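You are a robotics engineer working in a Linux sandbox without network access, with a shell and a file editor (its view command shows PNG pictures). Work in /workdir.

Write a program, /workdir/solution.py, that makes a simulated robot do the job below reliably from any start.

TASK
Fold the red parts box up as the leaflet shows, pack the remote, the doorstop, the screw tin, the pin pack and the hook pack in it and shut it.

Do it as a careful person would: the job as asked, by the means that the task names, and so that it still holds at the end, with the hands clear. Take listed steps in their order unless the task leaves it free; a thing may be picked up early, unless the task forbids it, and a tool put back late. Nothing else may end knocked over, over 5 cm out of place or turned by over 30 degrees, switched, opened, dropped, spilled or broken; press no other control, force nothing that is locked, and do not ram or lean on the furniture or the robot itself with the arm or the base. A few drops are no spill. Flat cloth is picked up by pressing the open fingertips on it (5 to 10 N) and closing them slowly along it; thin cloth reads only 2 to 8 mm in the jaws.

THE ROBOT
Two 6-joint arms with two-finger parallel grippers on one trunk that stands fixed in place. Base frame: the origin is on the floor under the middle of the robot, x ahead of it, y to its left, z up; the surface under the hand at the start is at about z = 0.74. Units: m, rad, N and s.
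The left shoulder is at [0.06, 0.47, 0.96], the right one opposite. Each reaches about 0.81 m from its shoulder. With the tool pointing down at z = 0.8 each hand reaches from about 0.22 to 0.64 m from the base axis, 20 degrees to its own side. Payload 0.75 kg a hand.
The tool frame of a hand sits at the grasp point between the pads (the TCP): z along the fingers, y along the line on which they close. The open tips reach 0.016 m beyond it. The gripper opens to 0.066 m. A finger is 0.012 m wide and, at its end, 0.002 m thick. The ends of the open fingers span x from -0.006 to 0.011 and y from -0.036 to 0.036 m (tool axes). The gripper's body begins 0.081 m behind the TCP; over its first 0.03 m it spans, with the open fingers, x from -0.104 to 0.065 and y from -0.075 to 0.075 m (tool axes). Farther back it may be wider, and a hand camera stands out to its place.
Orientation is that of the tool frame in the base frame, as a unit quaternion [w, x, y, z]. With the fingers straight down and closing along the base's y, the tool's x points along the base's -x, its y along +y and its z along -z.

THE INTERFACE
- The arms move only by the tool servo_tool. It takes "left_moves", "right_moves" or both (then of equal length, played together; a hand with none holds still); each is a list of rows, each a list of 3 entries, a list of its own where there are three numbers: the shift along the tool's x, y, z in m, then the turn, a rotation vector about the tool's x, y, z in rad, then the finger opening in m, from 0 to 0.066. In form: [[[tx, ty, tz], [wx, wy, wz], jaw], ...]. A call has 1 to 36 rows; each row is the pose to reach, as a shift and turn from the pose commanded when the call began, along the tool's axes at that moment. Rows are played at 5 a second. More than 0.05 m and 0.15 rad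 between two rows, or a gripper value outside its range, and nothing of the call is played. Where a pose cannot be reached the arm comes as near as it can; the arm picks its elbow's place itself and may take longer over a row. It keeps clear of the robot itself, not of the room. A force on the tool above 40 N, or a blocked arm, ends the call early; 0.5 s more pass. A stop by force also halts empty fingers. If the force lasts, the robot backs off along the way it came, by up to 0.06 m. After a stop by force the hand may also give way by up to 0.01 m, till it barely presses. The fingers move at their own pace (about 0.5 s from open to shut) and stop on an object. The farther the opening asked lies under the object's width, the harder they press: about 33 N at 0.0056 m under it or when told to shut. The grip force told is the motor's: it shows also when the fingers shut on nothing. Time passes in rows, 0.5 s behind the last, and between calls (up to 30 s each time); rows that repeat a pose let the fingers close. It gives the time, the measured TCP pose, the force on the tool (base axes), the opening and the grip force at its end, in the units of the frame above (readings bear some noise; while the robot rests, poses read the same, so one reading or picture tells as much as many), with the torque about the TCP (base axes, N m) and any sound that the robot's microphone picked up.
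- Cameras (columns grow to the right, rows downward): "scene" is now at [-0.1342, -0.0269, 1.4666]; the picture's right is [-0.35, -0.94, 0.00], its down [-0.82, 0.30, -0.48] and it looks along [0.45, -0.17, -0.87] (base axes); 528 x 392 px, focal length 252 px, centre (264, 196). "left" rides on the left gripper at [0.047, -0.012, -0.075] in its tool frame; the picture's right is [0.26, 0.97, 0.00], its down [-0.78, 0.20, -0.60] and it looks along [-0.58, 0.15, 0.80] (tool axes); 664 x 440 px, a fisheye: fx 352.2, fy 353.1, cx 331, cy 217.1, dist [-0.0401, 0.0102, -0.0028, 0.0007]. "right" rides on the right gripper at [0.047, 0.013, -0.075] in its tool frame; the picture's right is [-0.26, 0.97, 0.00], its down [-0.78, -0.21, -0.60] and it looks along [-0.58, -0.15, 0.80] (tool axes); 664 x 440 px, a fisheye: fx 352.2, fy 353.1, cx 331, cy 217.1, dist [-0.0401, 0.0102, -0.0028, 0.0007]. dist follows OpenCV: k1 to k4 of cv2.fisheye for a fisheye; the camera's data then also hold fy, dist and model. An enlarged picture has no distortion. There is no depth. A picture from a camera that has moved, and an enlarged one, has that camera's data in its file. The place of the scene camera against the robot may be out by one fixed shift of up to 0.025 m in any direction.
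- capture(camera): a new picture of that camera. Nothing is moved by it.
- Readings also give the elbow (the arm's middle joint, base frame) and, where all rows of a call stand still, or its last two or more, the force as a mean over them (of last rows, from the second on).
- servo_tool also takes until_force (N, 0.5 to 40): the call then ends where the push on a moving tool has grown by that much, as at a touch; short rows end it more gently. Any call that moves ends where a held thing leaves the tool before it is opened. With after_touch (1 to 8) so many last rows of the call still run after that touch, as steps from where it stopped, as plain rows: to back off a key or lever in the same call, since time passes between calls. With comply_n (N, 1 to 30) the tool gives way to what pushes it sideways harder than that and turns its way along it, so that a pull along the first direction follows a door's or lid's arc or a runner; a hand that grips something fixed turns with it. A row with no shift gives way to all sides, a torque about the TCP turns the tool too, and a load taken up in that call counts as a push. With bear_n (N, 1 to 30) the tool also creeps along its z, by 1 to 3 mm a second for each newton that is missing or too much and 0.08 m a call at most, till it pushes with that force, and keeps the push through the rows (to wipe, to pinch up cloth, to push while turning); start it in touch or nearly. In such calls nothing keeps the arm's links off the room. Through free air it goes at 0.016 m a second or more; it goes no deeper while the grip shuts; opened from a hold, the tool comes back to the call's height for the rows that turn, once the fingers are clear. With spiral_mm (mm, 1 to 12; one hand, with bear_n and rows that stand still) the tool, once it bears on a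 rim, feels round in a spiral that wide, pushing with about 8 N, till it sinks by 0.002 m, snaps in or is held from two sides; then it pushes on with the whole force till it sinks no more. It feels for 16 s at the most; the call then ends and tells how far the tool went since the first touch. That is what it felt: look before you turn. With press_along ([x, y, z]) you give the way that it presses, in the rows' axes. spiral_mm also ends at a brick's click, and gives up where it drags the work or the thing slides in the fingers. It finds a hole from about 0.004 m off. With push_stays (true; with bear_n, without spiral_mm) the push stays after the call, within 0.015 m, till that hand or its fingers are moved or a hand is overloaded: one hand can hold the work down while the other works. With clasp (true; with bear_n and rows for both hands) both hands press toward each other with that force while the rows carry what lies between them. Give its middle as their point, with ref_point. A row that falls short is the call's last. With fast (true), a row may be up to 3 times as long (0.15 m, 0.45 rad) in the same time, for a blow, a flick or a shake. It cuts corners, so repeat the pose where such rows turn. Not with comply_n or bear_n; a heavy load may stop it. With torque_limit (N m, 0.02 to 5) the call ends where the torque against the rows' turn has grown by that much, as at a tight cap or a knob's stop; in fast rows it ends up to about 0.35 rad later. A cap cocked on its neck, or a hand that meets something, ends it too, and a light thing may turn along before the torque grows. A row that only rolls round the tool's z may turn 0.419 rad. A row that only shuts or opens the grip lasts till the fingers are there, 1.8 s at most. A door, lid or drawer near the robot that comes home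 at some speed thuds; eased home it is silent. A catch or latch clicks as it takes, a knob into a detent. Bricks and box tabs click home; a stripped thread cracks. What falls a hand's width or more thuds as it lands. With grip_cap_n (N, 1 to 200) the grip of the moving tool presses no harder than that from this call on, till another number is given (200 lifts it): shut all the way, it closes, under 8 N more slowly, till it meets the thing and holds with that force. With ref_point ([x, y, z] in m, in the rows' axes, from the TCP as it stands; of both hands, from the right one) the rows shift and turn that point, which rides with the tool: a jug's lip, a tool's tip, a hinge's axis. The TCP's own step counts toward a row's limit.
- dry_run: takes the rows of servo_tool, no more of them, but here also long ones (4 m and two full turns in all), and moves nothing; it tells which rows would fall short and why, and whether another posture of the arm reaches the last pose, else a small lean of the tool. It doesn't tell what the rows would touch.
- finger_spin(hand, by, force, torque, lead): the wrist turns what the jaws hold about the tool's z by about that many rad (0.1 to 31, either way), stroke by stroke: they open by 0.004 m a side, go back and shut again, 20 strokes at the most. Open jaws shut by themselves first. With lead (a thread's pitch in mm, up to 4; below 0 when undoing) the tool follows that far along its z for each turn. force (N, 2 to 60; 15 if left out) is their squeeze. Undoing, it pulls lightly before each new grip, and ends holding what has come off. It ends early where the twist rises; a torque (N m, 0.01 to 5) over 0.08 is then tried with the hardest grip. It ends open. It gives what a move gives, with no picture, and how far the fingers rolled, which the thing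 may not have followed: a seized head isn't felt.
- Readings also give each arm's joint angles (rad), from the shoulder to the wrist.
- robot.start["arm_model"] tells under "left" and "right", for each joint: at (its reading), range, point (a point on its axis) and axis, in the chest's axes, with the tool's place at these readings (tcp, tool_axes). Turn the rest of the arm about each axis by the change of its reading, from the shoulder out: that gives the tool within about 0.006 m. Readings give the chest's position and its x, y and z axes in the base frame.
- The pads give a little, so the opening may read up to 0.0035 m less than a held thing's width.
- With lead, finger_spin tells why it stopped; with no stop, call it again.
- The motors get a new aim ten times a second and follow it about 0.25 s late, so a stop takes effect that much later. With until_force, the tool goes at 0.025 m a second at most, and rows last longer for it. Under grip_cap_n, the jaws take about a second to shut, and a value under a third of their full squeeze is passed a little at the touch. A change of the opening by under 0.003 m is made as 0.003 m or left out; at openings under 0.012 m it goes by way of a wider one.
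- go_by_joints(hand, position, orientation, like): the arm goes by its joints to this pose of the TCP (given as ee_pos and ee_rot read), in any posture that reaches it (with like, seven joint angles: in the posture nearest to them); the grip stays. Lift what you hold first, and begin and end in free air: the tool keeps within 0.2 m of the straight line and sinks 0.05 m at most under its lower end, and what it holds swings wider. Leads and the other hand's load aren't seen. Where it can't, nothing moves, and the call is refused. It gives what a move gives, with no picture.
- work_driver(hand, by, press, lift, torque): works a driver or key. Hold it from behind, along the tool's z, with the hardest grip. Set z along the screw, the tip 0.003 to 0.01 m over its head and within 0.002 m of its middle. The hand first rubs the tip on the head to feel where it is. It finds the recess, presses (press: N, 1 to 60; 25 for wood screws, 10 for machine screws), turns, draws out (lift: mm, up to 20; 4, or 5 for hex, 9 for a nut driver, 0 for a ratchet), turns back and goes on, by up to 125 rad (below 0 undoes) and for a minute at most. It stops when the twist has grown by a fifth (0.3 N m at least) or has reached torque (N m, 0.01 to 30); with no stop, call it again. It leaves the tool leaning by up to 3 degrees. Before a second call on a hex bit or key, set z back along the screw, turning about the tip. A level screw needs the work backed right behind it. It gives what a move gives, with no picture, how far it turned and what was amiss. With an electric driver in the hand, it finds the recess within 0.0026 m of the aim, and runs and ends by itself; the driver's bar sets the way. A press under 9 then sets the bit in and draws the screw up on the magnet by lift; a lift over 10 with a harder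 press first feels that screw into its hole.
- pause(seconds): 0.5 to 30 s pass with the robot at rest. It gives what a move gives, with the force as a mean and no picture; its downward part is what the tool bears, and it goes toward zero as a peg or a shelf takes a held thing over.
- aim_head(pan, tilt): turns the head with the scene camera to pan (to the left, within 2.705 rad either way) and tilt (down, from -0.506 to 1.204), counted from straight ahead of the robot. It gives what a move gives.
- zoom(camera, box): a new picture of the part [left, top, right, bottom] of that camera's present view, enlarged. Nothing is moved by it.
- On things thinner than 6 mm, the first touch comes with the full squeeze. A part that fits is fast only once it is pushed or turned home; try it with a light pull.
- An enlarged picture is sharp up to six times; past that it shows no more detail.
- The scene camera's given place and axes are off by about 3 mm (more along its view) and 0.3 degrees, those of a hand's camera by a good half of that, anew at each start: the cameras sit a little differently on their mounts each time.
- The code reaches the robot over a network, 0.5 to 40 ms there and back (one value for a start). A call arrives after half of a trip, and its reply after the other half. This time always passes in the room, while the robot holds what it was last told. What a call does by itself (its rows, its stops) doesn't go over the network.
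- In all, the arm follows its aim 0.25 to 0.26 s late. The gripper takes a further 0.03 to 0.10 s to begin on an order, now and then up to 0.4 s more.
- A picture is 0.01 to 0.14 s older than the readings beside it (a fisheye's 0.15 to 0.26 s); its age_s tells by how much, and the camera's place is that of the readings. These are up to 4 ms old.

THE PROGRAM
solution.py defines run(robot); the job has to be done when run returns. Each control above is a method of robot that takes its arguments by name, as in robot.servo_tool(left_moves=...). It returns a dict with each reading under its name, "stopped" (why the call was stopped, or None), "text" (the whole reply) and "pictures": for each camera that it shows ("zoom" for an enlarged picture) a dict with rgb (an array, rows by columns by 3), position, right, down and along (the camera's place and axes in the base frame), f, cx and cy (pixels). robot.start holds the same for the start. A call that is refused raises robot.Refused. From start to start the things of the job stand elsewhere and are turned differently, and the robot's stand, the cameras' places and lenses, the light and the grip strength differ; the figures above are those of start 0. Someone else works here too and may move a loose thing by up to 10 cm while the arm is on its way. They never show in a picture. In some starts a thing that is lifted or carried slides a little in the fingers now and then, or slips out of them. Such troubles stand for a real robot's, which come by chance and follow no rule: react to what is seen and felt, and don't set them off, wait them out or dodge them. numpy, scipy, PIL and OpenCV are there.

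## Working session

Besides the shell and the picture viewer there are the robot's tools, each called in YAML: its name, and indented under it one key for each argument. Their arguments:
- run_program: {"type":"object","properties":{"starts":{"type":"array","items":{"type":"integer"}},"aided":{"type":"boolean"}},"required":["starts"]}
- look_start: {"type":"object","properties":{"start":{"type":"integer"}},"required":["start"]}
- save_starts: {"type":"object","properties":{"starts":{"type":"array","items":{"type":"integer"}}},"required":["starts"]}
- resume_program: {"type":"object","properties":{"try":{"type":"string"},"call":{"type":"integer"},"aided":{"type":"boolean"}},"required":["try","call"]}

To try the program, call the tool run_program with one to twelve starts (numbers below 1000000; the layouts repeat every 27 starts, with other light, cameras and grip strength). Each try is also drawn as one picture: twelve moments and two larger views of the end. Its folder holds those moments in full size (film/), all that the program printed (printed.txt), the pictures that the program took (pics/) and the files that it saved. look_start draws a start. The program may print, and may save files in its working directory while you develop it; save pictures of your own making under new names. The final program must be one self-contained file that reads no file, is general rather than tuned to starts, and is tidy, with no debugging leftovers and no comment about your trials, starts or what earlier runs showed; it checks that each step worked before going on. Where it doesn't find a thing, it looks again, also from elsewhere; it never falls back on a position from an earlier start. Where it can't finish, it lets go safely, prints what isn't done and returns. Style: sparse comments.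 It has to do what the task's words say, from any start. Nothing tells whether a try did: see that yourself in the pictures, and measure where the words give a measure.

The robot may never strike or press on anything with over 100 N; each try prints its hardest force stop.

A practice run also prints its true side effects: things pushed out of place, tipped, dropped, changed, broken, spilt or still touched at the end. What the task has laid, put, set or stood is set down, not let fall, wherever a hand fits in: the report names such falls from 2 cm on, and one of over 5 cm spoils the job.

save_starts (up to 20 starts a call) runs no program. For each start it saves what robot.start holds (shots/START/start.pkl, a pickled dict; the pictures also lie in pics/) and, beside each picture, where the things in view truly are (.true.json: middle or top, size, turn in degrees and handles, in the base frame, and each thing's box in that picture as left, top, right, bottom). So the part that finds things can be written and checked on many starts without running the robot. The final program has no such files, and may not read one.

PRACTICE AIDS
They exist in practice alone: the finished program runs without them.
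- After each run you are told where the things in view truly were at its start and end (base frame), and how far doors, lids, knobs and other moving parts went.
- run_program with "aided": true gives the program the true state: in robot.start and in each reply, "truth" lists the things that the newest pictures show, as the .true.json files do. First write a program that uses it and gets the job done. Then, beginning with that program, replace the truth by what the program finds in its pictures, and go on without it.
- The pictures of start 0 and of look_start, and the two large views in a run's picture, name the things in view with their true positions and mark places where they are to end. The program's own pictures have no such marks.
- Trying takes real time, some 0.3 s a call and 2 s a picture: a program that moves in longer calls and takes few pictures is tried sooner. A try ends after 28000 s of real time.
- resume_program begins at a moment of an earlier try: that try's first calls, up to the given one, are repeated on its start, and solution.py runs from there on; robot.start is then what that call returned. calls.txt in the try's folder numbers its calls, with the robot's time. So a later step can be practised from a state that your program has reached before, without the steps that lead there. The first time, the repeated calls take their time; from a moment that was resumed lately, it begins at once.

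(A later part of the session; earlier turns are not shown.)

run_program:
  starts: [39,37,42,45]
  aided: true

```text
start 39: the program ran to its end; ended at 1424 s after 877 calls; force stops 2, the hardest at 44 N; side effects: none; picture: runs/077_start39/film.png
truly, at the start (base frame, m): red parts box middle [0.418, -0.252, 0.741], turned -163.0 degrees; remote middle [0.297, 0.019, 0.749], turned 177.0 degrees; red parts box inside top [0.419, -0.254, 0.743], turned -163.0 degrees; doorstop middle [0.416, 0.183, 0.751], turned 86.0 degrees; screw tin middle [0.432, 0.058, 0.75], turned -60.0 degrees; pin pack middle [0.627, 0.17, 0.75], turned 33.0 degrees; hook pack middle [0.594, -0.039, 0.75], turned 46.0 degrees; top hub middle [0.33, 0.29, 0.756], turned 90.0 degrees; red parts box inner wall middle [0.367, -0.082, 0.741], turned to -0.0 degrees (shut 90.0, open 0.0); new brake middle [0.44, 0.29, 0.756], turned 90.0 degrees; red parts box wall top middle [0.376, -0.11, 0.741], turned to -0.0 degrees (shut 90.0, open 0.0); red parts box right front ear middle [0.262, -0.177, 0.741], turned to -0.0 degrees (shut 90.0, open 0.0); narrow film roll middle [0.54, 0.29, 0.79], turned 90.0 degrees; red parts box front wall middle [0.384, -0.139, 0.741], turned to -0.0 degrees (shut 90.0, open 0.0); red parts box right side middle [0.295, -0.289, 0.741], turned to 0.0 degrees (shut 90.0, open 0.0); tension knob middle [0.33, 0.38, 0.752], turned 90.0 degrees
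truly, at the end (base frame, m): red parts box middle [0.381, -0.179, 0.741], turned -180.0 degrees; red parts box inside top [0.381, -0.181, 0.743], turned -180.0 degrees; pin pack middle [0.328, -0.146, 0.753], turned 1.0 degrees; tension knob middle [0.33, 0.38, 0.752], turned 90.0 degrees; worn brake middle [0.33, 0.475, 0.756], turned 90.0 degrees; top hub middle [0.33, 0.29, 0.756], turned 90.0 degrees; film dispenser stand middle [0.455, 0.425, 0.817], turned -90.0 degrees; new brake middle [0.44, 0.29, 0.756], turned 90.0 degrees
truly, parts that move: red parts box inner wall turns from 90 (shut) to 0 (open) degrees: -0 at the start, -0 to 155.3 on the way, 100.5 at the end; red parts box wall top turns from 90 (shut) to 0 (open) degrees: -0 at the start, -0.2 to 80.2 on the way, 78.6 at the end; red parts box right front ear turns from 90 (shut) to 0 (open) degrees: -0 at the start, -4.2 to 155.8 on the way, 89.6 at the end; red parts box front wall turns from 90 (shut) to 0 (open) degrees: -0 at the start, -2.2 to 91 on the way, 89.6 at the end; red parts box right side turns from 90 (shut) to 0 (open) degrees: 0 at the start, 0 to 136.6 on the way, 88.6 at the end; red parts box left front ear turns from 90 (shut) to 0 (open) degrees: -0 at the start, -17.8 to 149.3 on the way, 89.6 at the end; red parts box right lid wing turns from 90 (shut) to 0 (open) degrees: 0 at the start, 0 to 155.6 on the way, 89 at the end; red parts box lid flap turns from 90 (shut) to 0 (open) degrees: 0 at the start, 0 to 122.1 on the way, 86.3 at the end
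 lid=68 nbe=90 top=79
   tuck [68.  90.5  2.1] 0.7 [ 0.8 -0.2  1. ]       [0.381, -0.18, 0.741] 0/0 back=90 fbe=90 ffe=90 flap=90 front=90 inner=100 lid=68 nbe=90 top=79
   tuck [ 68.  100.3   2.8] -2.9 [-3.5 -2.7  2.5]       [0.381, -0.18, 0.741] 0/0 back=90 fbe=90 flap=108 front=90 inner=100 lid=67 nbe=90 nfe=90 top=79
   tuck [ 68.  110.    2.5] -2.4 [-2.9 -2.2  3.1]       [0.381, -0.18, 0.741] 0/0 back=90 fbe=90 ffe=90 flap=115 front=90 inner=100 lid=66 nbe=90 top=79
   tuck [ 68.  110.    1.5] -2.9 [-2.5 -2.7  3.7]       [0.381, -0.179, 0.741] 0/0 back=90 fbe=90 ffe=90 flap=115 front=90 inner=100 lid=66 nbe=90 top=79
   tuck [ 72.  110.    0.4] -1.0 [-2.1 -1.3  3.4]       [0.381, -0.179, 0.741] 0/0 back=90 fbe=90 ffe=90 flap=112 front=90 inner=100 lid=72 nbe=90 top=79
   tuck [ 76. 110.   0.] 0.8 [-1.6 -0.9  1.5]       [0.381, -0.179, 0.741] 0/0 back=88 fbe=90 ffe=90 flap=109 front=90 inner=100 lid=79 nbe=89 top=79
   tuck [ 79. 110.   0.] 1.5 [-1.2 -0.5  1.5]       [0.381, -0.179, 0.741] 0/0 back=87 fbe=89 ffe=90 flap=107 front=90 inner=100 lid=83 nbe=89 top=79
eased    t=1396 l tip [ 4.3 72.8 73.4] off [ 1.3 -0.1  1.5] rot [-0.  -0.6 -0.1] F [-10.4  14.3   1.9] w 0.0284 0.0
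       [0.381, -0.179, 0.741] 0/0 back=87 fbe=90 ffe=90 flap=92 front=90 inner=100 lid=85 nbe=89 top=79
on lid   t=1402 r tip [13.1 27.4 79.1] off [3.1 0.4 2.2] rot [ 0.3 -0.5 -0.1] F [ 1.2 -0.5  4.3] w 0.05 0.1
       [0.381, -0.179, 0.741] 0/0 far=90 ffe=90 fw=90 flap=92 front=90 inner=100 lid=84 nfe=90 top=79
press    t=1405 r tip [11.3 27.2 72.4] off [ 1.3 -0.4 -1.2] rot [ 0.  -0.1  0.1] F [-0.1 -1.6  6.4] w 0.05 0.0
       [0.381, -0.179, 0.741] 0/0 far=90 ffe=90 fw=90 flap=92 front=90 inner=100 lid=86 nw=89 top=79
press    t=1406 r tip [11.2 28.1 67.8] off [ 1.2 -0.4 -0.5] rot [ 0.1 -0.1  0.1] F [2.2 0.1 5. ] w 0.05 0.1
       [0.381, -0.179, 0.741] 0/0 far=90 ffe=90 fw=90 flap=91 front=90 inner=100 lid=88 nw=89 top=79
press    t=1408 r tip [11.1 28.8 62.2] off [ 1.1 -0.2 -0.8] rot [ 0.1 -0.2  0.2] F [ 1.8 -0.3  5.2] w 0.05 0.0
       [0.381, -0.179, 0.741] 0/0 far=90 ffe=90 fw=90 flap=89 front=90 inner=100 lid=90 nw=89 top=79
press    t=1409 r tip [10.7 28.5 56.2] off [ 0.7 -0.8 -1.4] rot [-0.1 -0.   0.1] F [ 2.3 -0.7  5. ] w 0.05 0.1
       [0.381, -0.179, 0.741] 0/0 far=90 ffe=90 fw=90 flap=87 front=90 inner=100 lid=93 nfe=90 top=79
   locate 0.95 [ 0.386 -0.178] 0.5 back=88 lid=94 near=88 nbe=91 far=91 fbe=90 | T [0.381, -0.179, 0.741] 0/0 
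CHECKPOINT shut_box call 877

start 37: the program ran to its end; ended at 1411 s after 857 calls; force stops 1, the hardest at 46 N; side effects: none; picture: runs/077_start37/film.png
truly, at the start (base frame, m): red parts box middle [0.356, -0.216, 0.741], turned 167.0 degrees; remote middle [0.293, 0.172, 0.749], turned -16.0 degrees; red parts box inside top [0.356, -0.217, 0.743], turned 167.0 degrees; doorstop middle [0.582, 0.17, 0.751], turned -54.0 degrees; screw tin middle [0.379, 0.085, 0.75], turned 68.0 degrees; pin pack middle [0.447, 0.211, 0.75], turned -157.0 degrees; hook pack middle [0.49, 0.029, 0.75], turned 15.0 degrees; top hub middle [0.28, 0.29, 0.756], turned 90.0 degrees; new brake middle [0.39, 0.29, 0.756], turned 90.0 degrees; narrow film roll middle [0.49, 0.29, 0.79], turned 90.0 degrees; tension knob middle [0.28, 0.38, 0.752], turned 90.0 degrees; film dispenser stand middle [0.405, 0.425, 0.817], turned -90.0 degrees; red parts box right front ear middle [0.259, -0.072, 0.741], turned to -0.0 degrees (shut 90.0, open 0.0); red parts box front wall middle [0.383, -0.1, 0.741], turned to -0.0 degrees (shut 90.0, open 0.0); red parts box wall top middle [0.39, -0.071, 0.741], turned to -0.0 degrees (shut 90.0, open 0.0); red parts box right side middle [0.232, -0.186, 0.741], turned to 0.0 degrees (shut 90.0, open 0.0)
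truly, at the end (base frame, m): red parts box middle [0.392, -0.173, 0.741], turned -179.0 degrees; remote middle [0.451, -0.174, 0.752], turned -177.0 degrees; red parts box inside top [0.392, -0.175, 0.743], turned -179.0 degrees; doorstop middle [0.392, -0.148, 0.754], turned -90.0 degrees; pin pack middle [0.339, -0.145, 0.753], turned -179.0 degrees; hook pack middle [0.34, -0.218, 0.753], turned 1.0 degrees; tension knob middle [0.28, 0.38, 0.752], turned 90.0 degrees; worn brake middle [0.28, 0.475, 0.756], turned 90.0 degrees; top hub middle [0.28, 0.29, 0.756], turned 90.0 degrees; film dispenser stand middle [0.405, 0.425, 0.817], turned -90.0 degrees; new brake middle [0.39, 0.29, 0.756], turned 90.0 degrees; narrow film roll middle [0.49, 0.29, 0.79], turned 90.0 degrees; scrap tray middle [0.43, 0.578, 0.754], turned -90.0 degrees
truly, parts that move: red parts box right front ear turns from 90 (shut) to 0 (open) degrees: -0 at the start, -23.9 to 155.5 on the way, 89.6 at the end; red parts box front wall turns from 90 (shut) to 0 (open) degrees: -0 at the start, -1.4 to 90.5 on the way, 89.5 at the end; red parts box wall top turns from 90 (shut) to 0 (open) degrees: -0 at the start, -0.2 to 80.5 on the way, 80.3 at the end; red parts box right side turns from 90 (shut) to 0 (open) degrees: 0 at the start, 0 to 144.9 on the way, 88.7 at the end; red parts box inner wall turns from 90 (shut) to 0 (open) degrees: -0 at the start, -0 to 155.1 on the way, 98.8 at the end; red parts box lid flap turns from 90 (shut) to 0 (open) degrees: 0 at the start, 0 to 117.9 on the way, 87.1 at the end; red parts box lid turns from 90 (shut) to 0 (open) degrees: 0 at the start, -1 to 92.7 on the way, 92.7 at the end; red parts box left lid wing turns from 90 (shut) to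 0 (open) degrees: 0 at the start, 0 to 156.5 on the way, 90.4 at the end
r=99 lid=68 nbe=90 top=80
   tuck [68.  88.7  2. ] -0.2 [ 0.  -0.5 -0.3]       [0.392, -0.174, 0.741] 1/0 back=90 fbe=90 ffe=90 flap=87 front=90 inner=99 lid=68 nbe=90 top=80
   tuck [68.  99.3  2.6] -0.1 [-2.3 -0.8 -1.4]       [0.392, -0.174, 0.741] 1/0 back=90 fbe=90 ffe=90 flap=100 front=90 inner=99 lid=69 nbe=90 top=80
   tuck [ 68.  110.    3.2] -2.9 [-2.4 -3.3  0.2]       [0.392, -0.173, 0.741] 1/0 back=90 fbe=90 ffe=90 flap=118 front=90 inner=99 lid=69 nbe=90 top=80
   tuck [ 68.  110.    2.1] -2.6 [-2.3 -3.1  0.2]       [0.392, -0.173, 0.741] 1/0 back=90 fbe=90 ffe=90 flap=118 front=90 inner=99 lid=69 nbe=90 top=80
   tuck [ 72. 110.   1.] 0.7 [-2.1 -0.1 -1.4]       [0.392, -0.173, 0.741] 1/0 back=90 fbe=90 ffe=90 flap=110 front=90 inner=99 lid=74 nbe=90 top=80
   tuck [ 76.  110.    0.9] 1.2 [-2.1 -0.2 -0.3]       [0.392, -0.173, 0.741] 1/0 back=88 fbe=90 ffe=90 flap=107 front=90 inner=99 lid=79 nbe=90 top=80
   tuck [ 79. 110.   1.] 1.9 [-1.8 -0.3 -1. ]       [0.392, -0.173, 0.741] 1/0 back=87 fbe=90 ffe=90 flap=105 front=90 inner=99 lid=84 nfe=90 top=80
eased    t=1382 l tip [ 3.1 71.5 71.6] off [ 0.1 -1.5 -0.2] rot [ 0.1  0.1 -0.5] F [-9.7 11.7  2.6] w 0.0281 0.0
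       [0.392, -0.173, 0.741] 1/0 back=88 fbe=90 ffe=90 flap=93 front=90 inner=99 lid=84 nbe=90 top=80
on lid   t=1388 r tip [11.2 27.  77.4] off [ 1.2 -0.1  0.6] rot [ 0.  -0.1 -0.2] F [-3.9 -2.8  2.9] w 0.0496 0.0
       [0.392, -0.173, 0.741] 1/0 far=89 ffe=90 fw=90 flap=92 front=90 inner=99 lid=84 nfe=90 top=80
press    t=1391 r tip [11.4 27.6 73.8] off [ 1.4 -0.1  0.1] rot [ 0.1 -0.3  0.3] F [-0.4 -1.7  4.7] w 0.0496 0.0
       [0.392, -0.173, 0.741] 1/0 far=89 ffe=90 fw=90 flap=92 front=90 inner=99 lid=85 nw=89 top=80
press    t=1392 r tip [10.5 27.7 67.6] off [ 0.5 -0.7 -0.7] rot [-0.   0.   0.2] F [-3.8 -2.1  4.5] w 0.0496 0.0
       [0.392, -0.173, 0.741] 1/0 far=89 ffe=90 fw=90 flap=90 front=90 inner=99 lid=88 nw=89 top=80
press    t=1394 r tip [10.3 28.3 62.7] off [ 0.3 -0.6 -0.3] rot [-0.1  0.   0.3] F [ 0.3 -1.1  5.9] w 0.0496 0.2
       [0.392, -0.173, 0.741] 1/0 far=89 ffe=90 fw=90 flap=89 front=90 inner=99 lid=90 nw=89 top=80
press    t=1395 r tip [10.7 29.  58.5] off [ 0.7 -0.3  0.9] rot [ 0.1 -0.2  0.1] F [3.5 1.3 5.3] w 0.0495 0.0
       [0.392, -0.173, 0.741] 1/0 far=89 ffe=90 fw=90 flap=88 front=90 inner=99 lid=92 nfe=90 top=80
   locate 0.8 [ 0.39  -0.175] 0.5 back=88 lid=91 near=88 nbe=91 far=90 fbe=90 | T [0.392, -0.173, 0.741] 1/0 
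CHECKPOINT shut_box call 857

start 42: the program ran to its end; ended at 1428 s after 871 calls; force stops 3, the hardest at 44 N; side effects: none; picture: runs/077_start42/film.png
truly, at the start (base frame, m): red parts box middle [0.435, -0.284, 0.741], turned 143.0 degrees; remote middle [0.366, 0.078, 0.749], turned 167.0 degrees; red parts box inside top [0.434, -0.285, 0.743], turned 143.0 degrees; doorstop middle [0.465, 0.171, 0.751], turned 0.0 degrees; screw tin middle [0.57, 0.025, 0.75], turned -168.0 degrees; pin pack middle [0.511, 0.102, 0.75], turned 74.0 degrees; hook pack middle [0.488, -0.013, 0.75], turned 13.0 degrees; top hub middle [0.28, 0.24, 0.756], turned 90.0 degrees; new brake middle [0.39, 0.24, 0.756], turned 90.0 degrees; narrow film roll middle [0.49, 0.24, 0.79], turned 90.0 degrees; red parts box right side middle [0.333, -0.206, 0.741], turned to 0.0 degrees (shut 90.0, open 0.0); red parts box right front ear middle [0.404, -0.113, 0.741], turned to -0.0 degrees (shut 90.0, open 0.0); tension knob middle [0.28, 0.33, 0.752], turned 90.0 degrees; red parts box right back ear middle [0.262, -0.3, 0.741], turned to 0.0 degrees (shut 90.0, open 0.0); red parts box front wall middle [0.506, -0.19, 0.741], turned to -0.0 degrees (shut 90.0, open 0.0); red parts box wall top middle [0.525, -0.166, 0.741], turned to -0.0 degrees (shut 90.0, open 0.0)
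truly, at the end (base frame, m): red parts box middle [0.386, -0.18, 0.741], turned -179.0 degrees; remote middle [0.446, -0.186, 0.752], turned -177.0 degrees; red parts box inside top [0.386, -0.181, 0.743], turned -179.0 degrees; doorstop middle [0.386, -0.157, 0.754], turned -90.0 degrees; screw tin middle [0.392, -0.235, 0.753], turned 90.0 degrees; hook pack middle [0.332, -0.219, 0.753], turned 1.0 degrees; worn brake middle [0.28, 0.425, 0.756], turned 90.0 degrees; tension knob middle [0.28, 0.33, 0.752], turned 90.0 degrees; top hub middle [0.28, 0.24, 0.756], turned 90.0 degrees; film dispenser stand middle [0.405, 0.375, 0.817], turned -90.0 degrees; scrap tray middle [0.43, 0.528, 0.754], turned -90.0 degrees; new brake middle [0.39, 0.24, 0.756], turned 90.0 degrees; narrow film roll middle [0.49, 0.24, 0.79], turned 90.0 degrees
truly, parts that move: red parts box right side turns from 90 (shut) to 0 (open) degrees: 0 at the start, 0 to 143.1 on the way, 88.9 at the end; red parts box right front ear turns from 90 (shut) to 0 (open) degrees: -0 at the start, -19.2 to 154.6 on the way, 89.6 at the end; red parts box right back ear turns from 90 (shut) to 0 (open) degrees: 0 at the start, -19.1 to 155.3 on the way, 89.8 at the end; red parts box front wall turns from 90 (shut) to 0 (open) degrees: -0 at the start, -0.6 to 90.6 on the way, 89.6 at the end; red parts box wall top turns from 90 (shut) to 0 (open) degrees: -0 at the start, -0.2 to 80.5 on the way, 78.6 at the end; red parts box inner wall turns from 90 (shut) to 0 (open) degrees: -0 at the start, -0 to 154.9 on the way, 100.5 at the end; red parts box back wall turns from 90 (shut) to 0 (open) degrees: -0 at the start, -0.7 to 90.5 on the way, 89.2 at the end; red parts box lid flap turns from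 90 (shut) to 0 (open) degrees: 0 at the start, 0 to 114 on the way, 87.5 at the end
100 lid=67 nbe=90 top=79
   tuck [68.  87.3  1.8] -0.6 [-1.  -0.9 -0.5]       [0.386, -0.18, 0.741] 1/0 back=90 fbe=90 ffe=90 flap=87 front=90 inner=100 lid=68 nbe=90 top=79
   tuck [68.  98.6  2.3] -1.2 [-2.1 -1.2 -0.3]       [0.386, -0.18, 0.741] 1/0 back=90 fbe=90 ffe=90 flap=100 front=90 inner=100 lid=68 nbe=90 top=79
   tuck [ 68.  110.    2.7] -0.9 [-2.3 -0.9  1.6]       [0.386, -0.18, 0.741] 1/0 back=90 fbe=90 ffe=90 flap=110 front=90 inner=100 lid=68 nbe=90 top=79
   tuck [ 68.  110.    2.1] -1.2 [-2.4 -1.4  0.4]       [0.386, -0.18, 0.741] 1/0 back=90 fbe=90 ffe=90 flap=111 front=90 inner=100 lid=68 nbe=90 top=79
   tuck [ 72.  110.    1.4] -0.5 [-2.2 -0.3  0.7]       [0.386, -0.18, 0.741] 1/0 back=90 fbe=90 ffe=90 flap=111 front=90 inner=100 lid=72 nbe=90 top=79
   tuck [ 76. 110.   1.] 0.3 [-2.  -0.8  1.5]       [0.386, -0.18, 0.741] 1/0 back=88 fbe=90 ffe=90 flap=108 front=90 inner=100 lid=78 nbe=90 top=79
   tuck [ 79.  110.    0.8] 1.9 [-1.9  0.4  0.3]       [0.386, -0.18, 0.741] 1/0 back=88 fbe=90 ffe=90 flap=105 front=90 inner=100 lid=82 nbe=90 top=79
eased    t=1400 l tip [ 3.  74.9 71. ] off [-0.   1.9 -0.8] rot [ 0.3 -0.2 -0.1] F [-8.8 11.   2.3] w 0.03 0.1
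       [0.386, -0.18, 0.741] 1/0 back=89 fbe=90 ffe=90 flap=94 front=90 inner=100 lid=84 nbe=90 top=79
on lid   t=1406 r tip [11.8 26.6 77.9] off [ 1.8 -0.5  1.1] rot [ 0.2 -0.4  0.2] F [-1.8 -1.5  3.9] w 0.0503 0.0
       [0.386, -0.18, 0.741] 1/0 far=89 ffe=90 fw=89 flap=93 front=90 inner=100 lid=84 nfe=90 top=79
press    t=1409 r tip [10.2 26.4 71.6] off [ 0.2 -1.3 -2. ] rot [-0.2  0.1  0.2] F [-2.4 -3.2  4.9] w 0.0504 0.2
       [0.386, -0.18, 0.741] 1/0 far=89 ffe=90 fw=89 flap=93 front=90 inner=100 lid=84 nw=93 top=79
press    t=1410 r tip [10.2 27.  66.7] off [ 0.2 -1.5 -1.7] rot [-0.2  0.2  0.1] F [-2.  -1.8  5. ] w 0.0503 0.1
       [0.386, -0.18, 0.741] 1/0 far=89 ffe=90 fw=89 flap=92 front=90 inner=100 lid=87 nw=93 top=79
press    t=1411 r tip [10.9 28.  62.8] off [ 0.9 -1.  -0.2] rot [-0.1 -0.   0.2] F [ 1.3 -0.4  5.5] w 0.0504 0.6
       [0.386, -0.18, 0.741] 1/0 far=89 ffe=90 fw=89 flap=91 front=90 inner=100 lid=89 nw=93 top=79
press    t=1412 r tip [11.1 28.1 56.9] off [ 1.1 -1.2 -0.7] rot [ 0.  -0.2 -0.1] F [2.4 0.7 5.7] w 0.0503 0.2
       [0.386, -0.18, 0.741] 1/0 far=89 ffe=90 fw=89 flap=88 front=90 inner=100 lid=92 nw=93 top=79
   locate 0.81 [ 0.387 -0.177] 1.3 back=88 lid=91 near=88 nbe=90 far=89 fbe=89 | T [0.386, -0.18, 0.741] 1/0 
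CHECKPOINT shut_box call 871

start 45: the program ran to its end; ended at 1535 s after 973 calls; force stops 1, the hardest at 40 N; side effects: none; picture: runs/077_start45/film.png
truly, at the start (base frame, m): red parts box middle [0.394, -0.109, 0.741], turned -171.0 degrees; remote middle [0.321, 0.144, 0.749], turned -87.0 degrees; red parts box inside top [0.395, -0.111, 0.743], turned -171.0 degrees; doorstop middle [0.32, 0.279, 0.751], turned 89.0 degrees; screw tin middle [0.442, 0.254, 0.75], turned -158.0 degrees; pin pack middle [0.629, 0.226, 0.75], turned 93.0 degrees; hook pack middle [0.568, 0.143, 0.75], turned -130.0 degrees; red parts box right side middle [0.268, -0.13, 0.741], turned to 0.0 degrees (shut 90.0, open 0.0); red parts box front wall middle [0.375, 0.008, 0.741], turned to -0.0 degrees (shut 90.0, open 0.0); red parts box right front ear middle [0.249, -0.014, 0.741], turned to -0.0 degrees (shut 90.0, open 0.0); red parts box wall top middle [0.37, 0.037, 0.741], turned to -0.0 degrees (shut 90.0, open 0.0); red parts box inner wall middle [0.366, 0.066, 0.741], turned to -0.0 degrees (shut 90.0, open 0.0); red parts box back wall middle [0.413, -0.226, 0.741], turned to -0.0 degrees (shut 90.0, open 0.0); red parts box right back ear middle [0.287, -0.246, 0.741], turned to 0.0 degrees (shut 90.0, open 0.0); red parts box left side middle [0.521, -0.088, 0.741], turned to 0.0 degrees (shut 90.0, open 0.0); red parts box left front ear middle [0.502, 0.028, 0.741], turned to -0.0 degrees (shut 90.0, open 0.0)
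truly, at the end (base frame, m): red parts box middle [0.38, -0.182, 0.741], turned 180.0 degrees; red parts box inside top [0.38, -0.183, 0.743], turned 180.0 degrees; pin pack middle [0.327, -0.145, 0.753], turned -1.0 degrees; hook pack middle [0.326, -0.222, 0.753], turned 179.0 degrees; top hub middle [0.28, 0.39, 0.756], turned 90.0 degrees; tension knob middle [0.28, 0.48, 0.752], turned 90.0 degrees; worn brake middle [0.28, 0.575, 0.756], turned 90.0 degrees; new brake middle [0.39, 0.39, 0.756], turned 90.0 degrees; film dispenser stand middle [0.405, 0.525, 0.817], turned -90.0 degrees; narrow film roll middle [0.49, 0.39, 0.79], turned 90.0 degrees
truly, parts that move: red parts box right side turns from 90 (shut) to 0 (open) degrees: 0 at the start, 0 to 143.4 on the way, 88.7 at the end; red parts box front wall turns from 90 (shut) to 0 (open) degrees: -0 at the start, -2.5 to 92.1 on the way, 89.6 at the end; red parts box right front ear turns from 90 (shut) to 0 (open) degrees: -0 at the start, -20.2 to 155.3 on the way, 89.6 at the end; red parts box wall top turns from 90 (shut) to 0 (open) degrees: -0 at the start, -0.2 to 80.4 on the way, 80 at the end; red parts box inner wall turns from 90 (shut) to 0 (open) degrees: -0 at the start, -0 to 153.9 on the way, 99.1 at the end; red parts box back wall turns from 90 (shut) to 0 (open) degrees: -0 at the start, -1 to 90.5 on the way, 89 at the end; red parts box right back ear turns from 90 (shut) to 0 (open) degrees: 0 at the start, -20.2 to 155.9 on the way, 90 at the end; red parts box left side turns from 90 (shut) to 0 (open) degrees: 0 at the start, 0 to 140.9 on the way, 89.4 at the end
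nt=90 inner=99 lid=68 nbe=90 top=80
   tuck [68.  89.9  1.8] 1.4 [-0.4  0.5 -3.2]       [0.38, -0.182, 0.741] 0/0 back=90 fbe=90 ffe=90 flap=90 front=90 inner=99 lid=69 nbe=90 top=80
   tuck [ 68.  100.    2.8] 0.5 [-1.5 -0.4 -3.6]       [0.38, -0.182, 0.741] 0/0 back=90 fbe=90 ffe=90 flap=103 front=90 inner=99 lid=69 nbe=90 top=80
   tuck [ 68.  110.    3.6] -0.4 [-1.2 -0.9 -0.9]       [0.38, -0.182, 0.741] 0/0 back=90 fbe=90 ffe=90 flap=116 front=90 inner=99 lid=68 nbe=90 top=80
   tuck [ 68.  110.    3.2] -2.1 [-1.4 -2.5  1.6]       [0.38, -0.182, 0.741] 0/0 back=90 fbe=90 ffe=90 flap=118 front=90 inner=99 lid=67 nbe=90 top=80
   tuck [ 72.  110.    2.2] -1.7 [-1.3 -1.8  1.3]       [0.38, -0.182, 0.741] 0/0 back=90 fbe=90 ffe=90 flap=116 front=90 inner=99 lid=70 nbe=90 top=80
   tuck [ 76.  110.    1.4] 0.0 [-1.1 -0.4  0.3]       [0.38, -0.182, 0.741] 0/0 back=90 fbe=90 ffe=90 flap=112 front=90 inner=99 lid=76 nbe=90 top=80
   tuck [ 79.  110.    1.1] 0.9 [-1.3 -0.8  1.2]       [0.38, -0.182, 0.741] 0/0 back=88 fbe=90 ffe=90 flap=110 front=90 inner=99 lid=81 nbe=90 top=80
eased    t=1507 l tip [ 2.9 71.5 73. ] off [-0.1 -1.4  1.2] rot [-0.1 -0.2  0.3] F [-11.1  14.9   2.8] w 0.0281 0.4
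       [0.38, -0.182, 0.741] 0/0 back=89 fbe=90 ffe=90 flap=95 front=90 inner=99 lid=81 nbe=90 top=80
on lid   t=1513 r tip [11.9 28.3 79.1] off [1.9 1.2 2.2] rot [ 0.3 -0.3 -0.3] F [-0.4 -1.5  4.5] w 0.0499 0.1
       [0.38, -0.182, 0.741] 0/0 far=89 ffe=90 fw=90 flap=93 front=90 inner=99 lid=82 nfe=90 top=80
press    t=1516 r tip [11.2 27.6 74. ] off [ 1.2 -0.   0.3] rot [ 0.  -0.1 -0.1] F [-1.8 -1.8  4.1] w 0.0499 0.1
       [0.38, -0.182, 0.741] 0/0 far=89 ffe=90 fw=90 flap=92 front=90 inner=99 lid=85 nw=90 top=80
press    t=1517 r tip [10.5 28.  67.5] off [ 0.5 -0.4 -0.8] rot [-0.  -0.1  0.3] F [0.5 0.8 5.3] w 0.0501 0.2
       [0.38, -0.182, 0.741] 0/0 far=89 ffe=90 fw=90 flap=90 front=90 inner=99 lid=88 nw=90 top=80
press    t=1518 r tip [10.5 28.7 62.1] off [ 0.5 -0.3 -0.9] rot [-0.1 -0.   0.3] F [0.9 0.  6. ] w 0.0501 0.1
       [0.38, -0.182, 0.741] 0/0 far=89 ffe=90 fw=90 flap=89 front=90 inner=99 lid=90 nw=90 top=80
press    t=1519 r tip [10.6 28.8 57.1] off [ 0.6 -0.5 -0.5] rot [-0.1 -0.1  0.2] F [2.2 1.  5.7] w 0.0501 0.2
       [0.38, -0.182, 0.741] 0/0 far=89 ffe=90 fw=90 flap=87 front=90 inner=99 lid=92 nfe=90 top=80
   locate 0.81 [ 0.389 -0.179] -0.0 back=88 lid=92 near=88 nbe=91 far=90 fbe=90 | T [0.38, -0.182, 0.741] 0/0 
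CHECKPOINT shut_box call 973
```

```bash
cd /workdir && python3 sumry.py 077 | cut -c1-220; grep -h "PLAN drag" -A2 runs/077*/printed.txt | cut -c1-200
```

```text
===== 077_start37

CK survey call 64 
63s far/up#0 0.98 [the edge slipped] 0.99 
86s far/up#1 0.99 [the edge sticks] 0.99 
126s far/up#2 0.99 [STOP 108 servo_tool stopped in row 2 (right hand): the force on the tool passed its limit ] [stopped in row 2 (right hand): the force on the tool passed ] 0.97 
146s far/up#3 0.95 0.96 
168s far/up#4 
168s box/in place#0 0.95 0.99 0.99 0.99 
211s near/up#0 
211s box/in place#0 0.99 0.99 0.98 [the edge slipped] 0.99 
248s near/up#1 0.99 0.98 
300s near/up#2 0.98 0.99 
326s near/up#3 
326s box/in place#0 0.96 0.99 0.98 0.93 
CK raise_sides call 232 
365s box/in place#0 0.9 0.92 
381s near back ear/in#0 0.9 0.95 
412s far back ear/in#0 0.94 
437s far front ear/in#0 0.92 
462s near front ear/in#0 0.91 [the box has moved] 0.95 
474s near front ear/in#1 
474s box/in place#0 0.95 0.95 0.95 0.95 
CK fold_ears call 305 
527s inner/up#0 0.96 [the box has moved] 0.96 
532s inner/up#1 0.95 [the edge sticks] 0.96 
574s inner/up#2 0.98 0.95 
614s inner/up#3 0.98 0.95 
642s front/up#0 0.97 [the edge sticks] 0.95 
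681s front/up#1 0.97 0.94 
CK front call 399 0.94 [reach] 0.88 0.96 
CK lock_front call 436 
785s flap/up#0 
785s box/in place#0 0.89 0.95 0.95 0.94 
841s far wing/up#0 0.94 0.88 
881s far wing/up#1 0.88 0.88 
907s near wing/up#0 
907s box/in place#0 0.9 0.96 0.91 0.9 
964s near wing/up#1 0.88 0.96 
CK fold_lid_edges call 539 
989s box/in place#0 0.95 0.95 0.95 
PLAN remote left 0.95 
PLAN remote right 0.95 
PLAN doorstop left 0.95 
PLAN doorstop right 0.95 
PLAN screw tin right 0.95 
PLAN pin pack left 0.95 
PLAN pin pack right 0.95 
PLAN hook pack left 0.95 
PLAN hook pack right 0.95 
CK pack_things call 788 
1294s back wall/up#0 0.94 0.95 
CK raised call 805 
1336s lid/shut#0 0.96 0.91 
CK held call 815 0.8 
CK shut_box call 857
===== 077_start39

CK survey call 64 
62s near/up#0 0.99 [the edge slipped] 0.99 
84s near/up#1 0.99 0.97 
130s near/up#2 
130s box/in place#0 0.97 0.96 0.76 0.99 
170s far/up#0 
170s box/in place#0 0.98 0.99 0.99 [the edge slipped] 0.99 
207s far/up#1 0.99 [the edge sticks] 0.99 
248s far/up#2 0.99 0.99 
278s far/up#3 
278s box/in place#0 0.99 0.99 0.99 0.99 
CK raise_sides call 208 
317s near back ear/in#0 0.98 0.98 
349s far back ear/in#0 0.97 
374s far front ear/in#0 0.95 
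401s near front ear/in#0 0.95 [the box has moved] 0.95 
412s near front ear/in#1 
412s box/in place#0 0.95 0.96 0.96 0.95 
CK fold_ears call 271 
468s inner/up#0 0.96 [the box has moved] 0.96 
473s inner/up#1 0.95 [the edge sticks] 0.96 
516s inner/up#2 0.97 0.95 
556s inner/up#3 0.97 0.95 
582s front/up#0 0.97 [the edge slipped] 0.96 
602s front/up#1 
602s box/in place#0 0.96 0.95 0.97 [STOP 363 servo_tool stopped in row 10 (right hand): the force on the tool passed its limit] [stopped in row 10 (right hand): the force on the tool passed] 0.95 
656s front/up#2 0.97 0.95 
CK front call 382 0.95 0.81 near=78(T88) 0.97 
CK lock_front call 418 
756s flap/up#0 
756s box/in place#0 0.92 0.96 0.96 [the edge sticks] 0.91 
810s flap/up#1 0.91 0.92 
833s far wing/up#0 
833s box/in place#0 0.9 0.96 0.96 0.89 
889s far wing/up#1 0.89 0.89 
915s near wing/up#0 
915s box/in place#0 0.89 0.97 0.91 [STOP 526 servo_tool stopped in row 2 (right hand): the force on the tool passed its limit ] [stopped in row 2 (right hand): the force on the tool passed ] 0.97 
966s near wing/up#1 0.91 0.95 
986s near wing/up#2 0.92 0.97 
CK fold_lid_edges call 556 
1011s box/in place#0 0.94 0.96 0.96 
PLAN remote right 0.95 
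PLAN doorstop left 0.95 
PLAN doorstop right 0.95 
PLAN screw tin right 0.95 
PLAN pin pack left 0.95 
PLAN pin pack right 0.95 
PLAN pin pack right 0.95 
PLAN drag hook pack right 0.95 
PLAN hook pack right 0.95 
PLAN hook pack right 0.96 
CK pack_things call 807 
1306s back wall/up#0 0.95 0.96 
CK raised call 824 
1350s lid/shut#0 0.96 0.93 
CK held call 834 0.95 
CK shut_box call 877
===== 077_start42

CK survey call 64 
62s near/up#0 0.99 [the edge slipped] 1.0 
84s near/up#1 1.0 0.97 
130s near/up#2 
130s box/in place#0 0.97 0.98 0.94 [STOP 114 servo_tool stopped in row 2 (right hand): the force on the tool passed its limit ] [stopped in row 2 (right hand): the force on the tool passed ] 0.99 
164s near/up#3 
164s box/in place#0 0.96 0.99 0.96 0.99 
202s near/up#4 0.98 0.97 
226s far/up#0 
226s box/in place#0 0.92 0.96 0.96 [the edge slipped] 0.96 
264s far/up#1 0.96 [the edge sticks] 0.96 
304s far/up#2 0.96 0.96 
332s far/up#3 
332s box/in place#0 0.96 0.96 0.96 0.96 
CK raise_sides call 232 
373s near back ear/in#0 0.94 0.97 
405s far back ear/in#0 0.96 
430s far front ear/in#0 0.95 
456s near front ear/in#0 0.95 [the box has moved] 0.97 
468s near front ear/in#1 0.96 0.96 
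CK fold_ears call 285 
505s inner/up#0 0.97 [the box has moved] 0.97 
510s inner/up#1 
510s box/in place#0 0.96 0.97 0.96 [the edge sticks] 0.97 
566s inner/up#2 0.98 0.96 
605s inner/up#3 0.98 0.96 
629s front/up#0 0.97 [STOP 361 servo_tool stopped in row 2 (right hand): the force on the tool passed its limit ] [stopped in row 2 (right hand): the force on the tool passed ] 0.97 
656s front/up#1 
656s box/in place#0 0.97 0.97 0.98 0.96 
CK front call 395 0.96 0.91 0.95 
CK lock_front call 430 
784s flap/up#0 
784s box/in place#0 0.87 0.96 0.96 0.96 
841s far wing/up#0 0.95 0.89 
881s far wing/up#1 0.89 0.89 
906s near wing/up#0 
906s box/in place#0 0.86 0.97 0.92 0.94 
959s near wing/up#1 
959s box/in place#0 0.92 0.96 0.94 0.98 
CK fold_lid_edges call 544 
998s box/in place#0 0.95 0.96 0.96 
PLAN remote right 0.96 
PLAN doorstop left 0.96 
PLAN doorstop right 0.96 
PLAN screw tin left 0.96 
PLAN screw tin left 0.96 
PLAN screw tin right [STOP 692 servo_tool stopped in row 1 (right hand): the force on the tool passed its limit ] 0.97 
PLAN pin pack left 0.96 
PLAN pin pack right 0.96 
PLAN hook pack left 0.96 
PLAN hook pack right 0.96 
CK pack_things call 803 
1311s back wall/up#0 0.96 0.97 
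CK raised call 820 
1354s lid/shut#0 0.97 0.93 
CK held call 830 0.81 
CK shut_box call 871
===== 077_start45

CK survey call 64 
61s near/up#0 0.99 [the edge slipped] 0.99 
85s near/up#1 0.99 [STOP 93 servo_tool stopped in row 6 (right hand): the force on the tool passed its limit a] [stopped in row 6 (right hand): the force on the tool passed ] 0.99 
119s near/up#2 0.99 0.95 
142s near/up#3 
142s box/in place#0 0.65 0.81 0.82 0.71 0.96 
186s far/up#0 
186s box/in place#0 0.95 0.95 0.95 [the edge sticks] 0.95 
242s far/up#1 0.95 0.95 
272s far/up#2 0.95 0.95 
CK raise_sides call 193 
296s near back ear/in#0 0.92 0.97 
326s far back ear/in#0 0.96 
350s far front ear/in#0 0.95 
374s near front ear/in#0 0.94 [the box has moved] 0.96 
386s near front ear/in#1 
386s box/in place#0 0.95 0.96 0.96 0.96 
CK fold_ears call 256 
438s inner/up#0 0.98 [the box has moved] 0.96 
443s inner/up#1 0.95 [the edge sticks] 0.96 
485s inner/up#2 0.97 [the edge sticks] 0.97 
526s inner/up#3 
526s box/in place#0 0.97 0.96 0.96 0.95 
580s inner/up#4 0.97 0.94 
606s front/up#0 0.96 [the edge slipped] 0.95 
626s front/up#1 
626s box/in place#0 0.96 0.95 0.97 [the edge sticks] 0.94 
682s front/up#2 0.96 0.95 
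CK front call 401 0.94 0.89 0.96 
CK lock_front call 439 
783s flap/up#0 
783s box/in place#0 0.85 0.96 0.96 [the edge slipped] 0.95 
819s flap/up#1 0.95 0.95 
865s far wing/up#0 
865s box/in place#0 0.89 0.96 0.96 0.95 
921s far wing/up#1 0.95 0.95 
945s near wing/up#0 
945s box/in place#0 0.95 0.96 0.9 [the edge slipped] 0.97 
984s near wing/up#1 0.91 0.97 
1011s near wing/up#2 
1011s box/in place#0 0.92 0.97 0.94 0.96 
CK fold_lid_edges call 582 
1050s box/in place#0 0.93 0.96 0.95 
PLAN remote left [a finger stands on something] 0.96 
PLAN doorstop left 0.96 
PLAN doorstop right 0.96 
PLAN screw tin left 0.95 
PLAN remote right [reach] [reach] [a finger stands on something] 0.95 
PLAN remote right 0.96 
PLAN screw tin right 0.95 
PLAN pin pack left 0.96 
PLAN pin pack right 0.95 
PLAN hook pack left 0.95 
PLAN hook pack right 0.96 
CK pack_things call 905 
1420s back wall/up#0 0.92 0.95 
CK raised call 922 
1461s lid/shut#0 0.95 0.96 
CK held call 932 0.81 
CK shut_box call 973
PLAN drag hook pack right
dragged  t=1235 r tip [569.1 -97.5 765.7] off [0.1 0.3 3. ] rot [-0.1 -0.2  0. ] F [9.2 9.7 5. ] w 0.0157 0.1
   locate 0.95 [ 0.391 -0.182] 0.0 near=87 nbe=89 far=89 fbe=89 | T [0.387, -0.183, 0.741] 0/0 fw=92 flap=70 nw=89
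```

View /workdir/runs/077_start39/film.png

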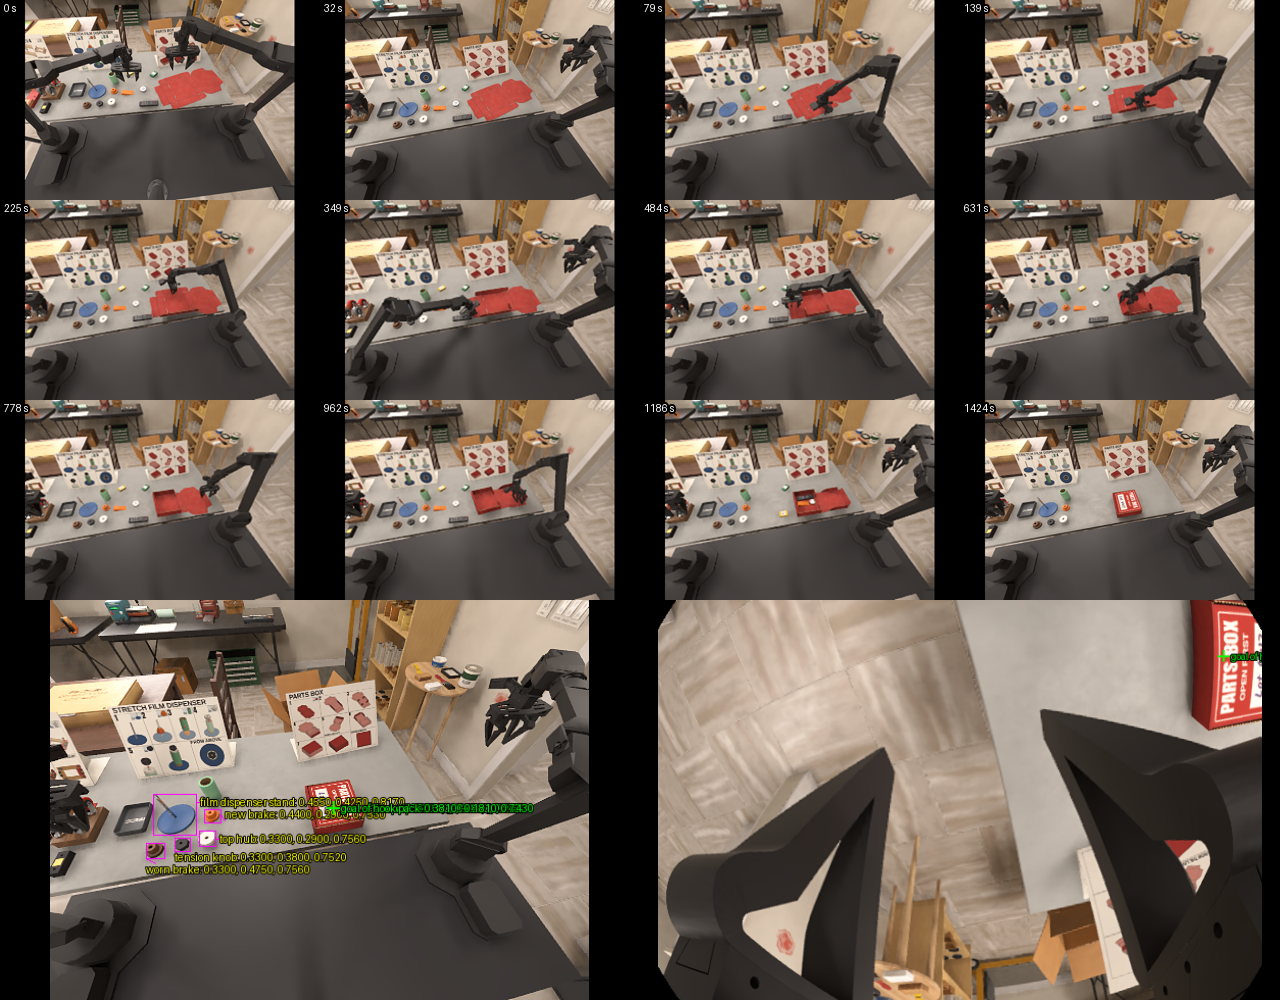

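```bash
cd /workdir && grep -B9 -A3 "a finger stands" runs/077_start45/printed.txt | cut -c1-210; grep -E "^(68[6-9]|69[0-5]) " runs/077_start42/trace.txt | cut -c1-120; grep -B4 -A8 "STOP 692" runs/077_start42/printed.txt | cut -c1-200
```

```text
   look screw tin 0.41 [ 0.53  -0.478  0.74 ] -6
   look screw tin 0.37 [ 0.556 -0.224  0.74 ] -6
   look screw tin 1.0 [0.448 0.258 0.74 ] -6
   look pin pack 0.98 [0.636 0.231 0.74 ] 3
   look hook pack 0.88 [0.576 0.147 0.74 ] 141
   relay cost 0.4 jaw 0.064
PLAN remote left
   hand sees remote 0.83 [-0.5  1.   0. ] 0.5 z [ 0.  0. -1.]
down     t=1082 l tip [337.  139.2 757.8] off [ 6.5 -8.1 13.8] rot [-1.7 -1.3 -0.4] F [-11.   12.9  32.9] w 0.0644 0.1
   stopped: a finger stands on something
   locate 0.96 [ 0.389 -0.179] 0.0 near=87 nbe=90 far=89 fbe=89 | T [0.38, -0.181, 0.741] 0/0 flap=70 nw=91
   look remote 0.25 [0.315 0.148 0.74 ] 96
   look remote 0.49 [ 0.259 -0.164  0.74 ] 89
--
   look doorstop 1.0 [ 0.389 -0.159  0.743] 89
   look screw tin 1.0 [0.332 0.012 0.74 ] -6
   look pin pack 0.99 [0.636 0.231 0.74 ] 3
   look hook pack 0.88 [0.576 0.147 0.74 ] 141
PLAN remote right
   hand sees remote 0.78 [-4.5  0.   0. ] 0.3 z [ 0.31  0.02 -0.95]
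NOTE 735 right hand out of reach, approached as far as the arm can: row 2 (row 2: the arm would meet the robot's body; short by 0.006 m and 0.0 rad) ['stops so far']
NOTE 736 right hand out of reach, approached as far as the arm can: row 1 (row 1: the arm would meet the robot's body; short by 0.012 m and 0.0 rad) ['stops so far']
down     t=1220 r tip [269.7  94.8 762.6] off [-0.8 -0.5 16.5] rot [-0.2  0.4 -0. ] F [-0.2 -0.4  2.8] w 0.066 0.0
   stopped: a finger stands on something
   locate 0.95 [ 0.389 -0.179] 0.0 near=87 nbe=90 far=89 fbe=89 | T [0.38, -0.181, 0.741] 0/0 flap=70 nw=91
   look remote 0.75 [0.27  0.095 0.74 ] 3
   look remote 0.5 [ 0.259 -0.167  0.74 ] 89
686 t=1169 servo r n=8 p=[334.   5. 757.] z=[ 0.02 -0.01 -1.  ] w=0.0484 7.3 F=[-1.9, -4.9, 2.4] | [0.391, -0.183, 0.741
687 t=1171 servo r n=10 p=[335.   5. 827.] z=[ 0.01 -0.02 -1.  ] w=0.0484 6.8 F=[0.5, 0.4, -7.2] | [0.391, -0.183, 0.741
688 t=1177 servo r n=23 p=[ 391. -240.  788.] z=[ 0.01 -0.02 -1.  ] w=0.0484 7.4 F=[1.4, 2.3, 3.5] | [0.391, -0.183, 0.7
689 t=1177 servo r n=1 p=[ 390. -240.  788.] z=[ 0.01 -0.01 -1.  ] w=0.0484 7.1 F=[7.1, 6.2, -8.1] | [0.391, -0.183, 0.7
690 t=1178 servo r n=1 p=[ 392. -238.  791.] z=[ 0.01 -0.   -1.  ] w=0.0484 7.2 F=[8.9, 6.3, -5.7] | [0.391, -0.183, 0.7
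691 t=1180 servo r n=7 p=[ 391. -239.  764.] z=[ 0.02  0.   -1.  ] w=0.0484 7.2 F=[-0.2, 0.1, 2.5] | [0.391, -0.183, 0.7
692 t=1181 servo r n=6 p=[ 391. -238.  764.] z=[ 0.02  0.   -1.  ] w=0.0556 0.1 F=[-1.8, -2.2, 1.6] | [0.392, -0.183, 0.
693 t=1182 servo r n=3 p=[ 391. -238.  764.] z=[ 0.01  0.   -1.  ] w=0.066 0.0 F=[0.4, 0.6, 3.8] | [0.392, -0.183, 0.741
694 t=1184 servo r n=6 p=[ 391. -239.  873.] z=[ 0.01 -0.   -1.  ] w=0.066 0.1 F=[0.4, 0.6, -7.4] | [0.392, -0.183, 0.74
695 t=1187 go_by r n=0 p=[ 296. -625. 1079.] z=[-0.01 -0.02 -1.  ] w=0.066 0.0 F=[1.2, 0.2, -5.7] | [0.392, -0.183, 0.74
down     t=1166 r tip [335.2   8.6 743.4] off [ 0.2  0.1 -0.6] rot [ 0.2 -0.2 -0.3] F [1.8 3.4 4.2] w 0.066 0.1
grip     t=1169 r tip [333.8   6.5 740.6] off [-1.1 -2.1 -3.4] rot [-0.5  0.1 -0.3] F [-1.9 -4.9  2.4] w 0.0484 7.3
set      t=1180 r tip [ 392.2 -237.3  747.9] off [-0.2  0.   1.9] rot [ 0.4 -0.1 -0.3] F [-0.2  0.1  2.5] w 0.0484 7.2
   TRUE screw tin [0.392, -0.237, 0.758] 90.0 1
STOP 692 servo_tool stopped in row 1 (right hand): the force on the tool passed its limit at 40 N (the readings are from after the stop); the commanded pose is now the measured one
   locate 0.97 [ 0.392 -0.18 ] 0.3 near=88 nbe=89 far=88 fbe=89 | T [0.392, -0.183, 0.741] 0/0 flap=64 nw=93
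   look remote 0.88 [ 0.452 -0.186  0.743] 92
   look doorstop 1.0 [ 0.393 -0.157  0.743] -90
   look screw tin 0.16 [0.336 0.001 0.74 ] -6
   look screw tin 1.0 [ 0.392 -0.234  0.743] -6
   look pin pack 0.97 [0.512 0.105 0.74 ] 164
   look hook pack 0.9 [0.489 0.006 0.74 ] 90
   relay cost 0.4 jaw 0.064
```

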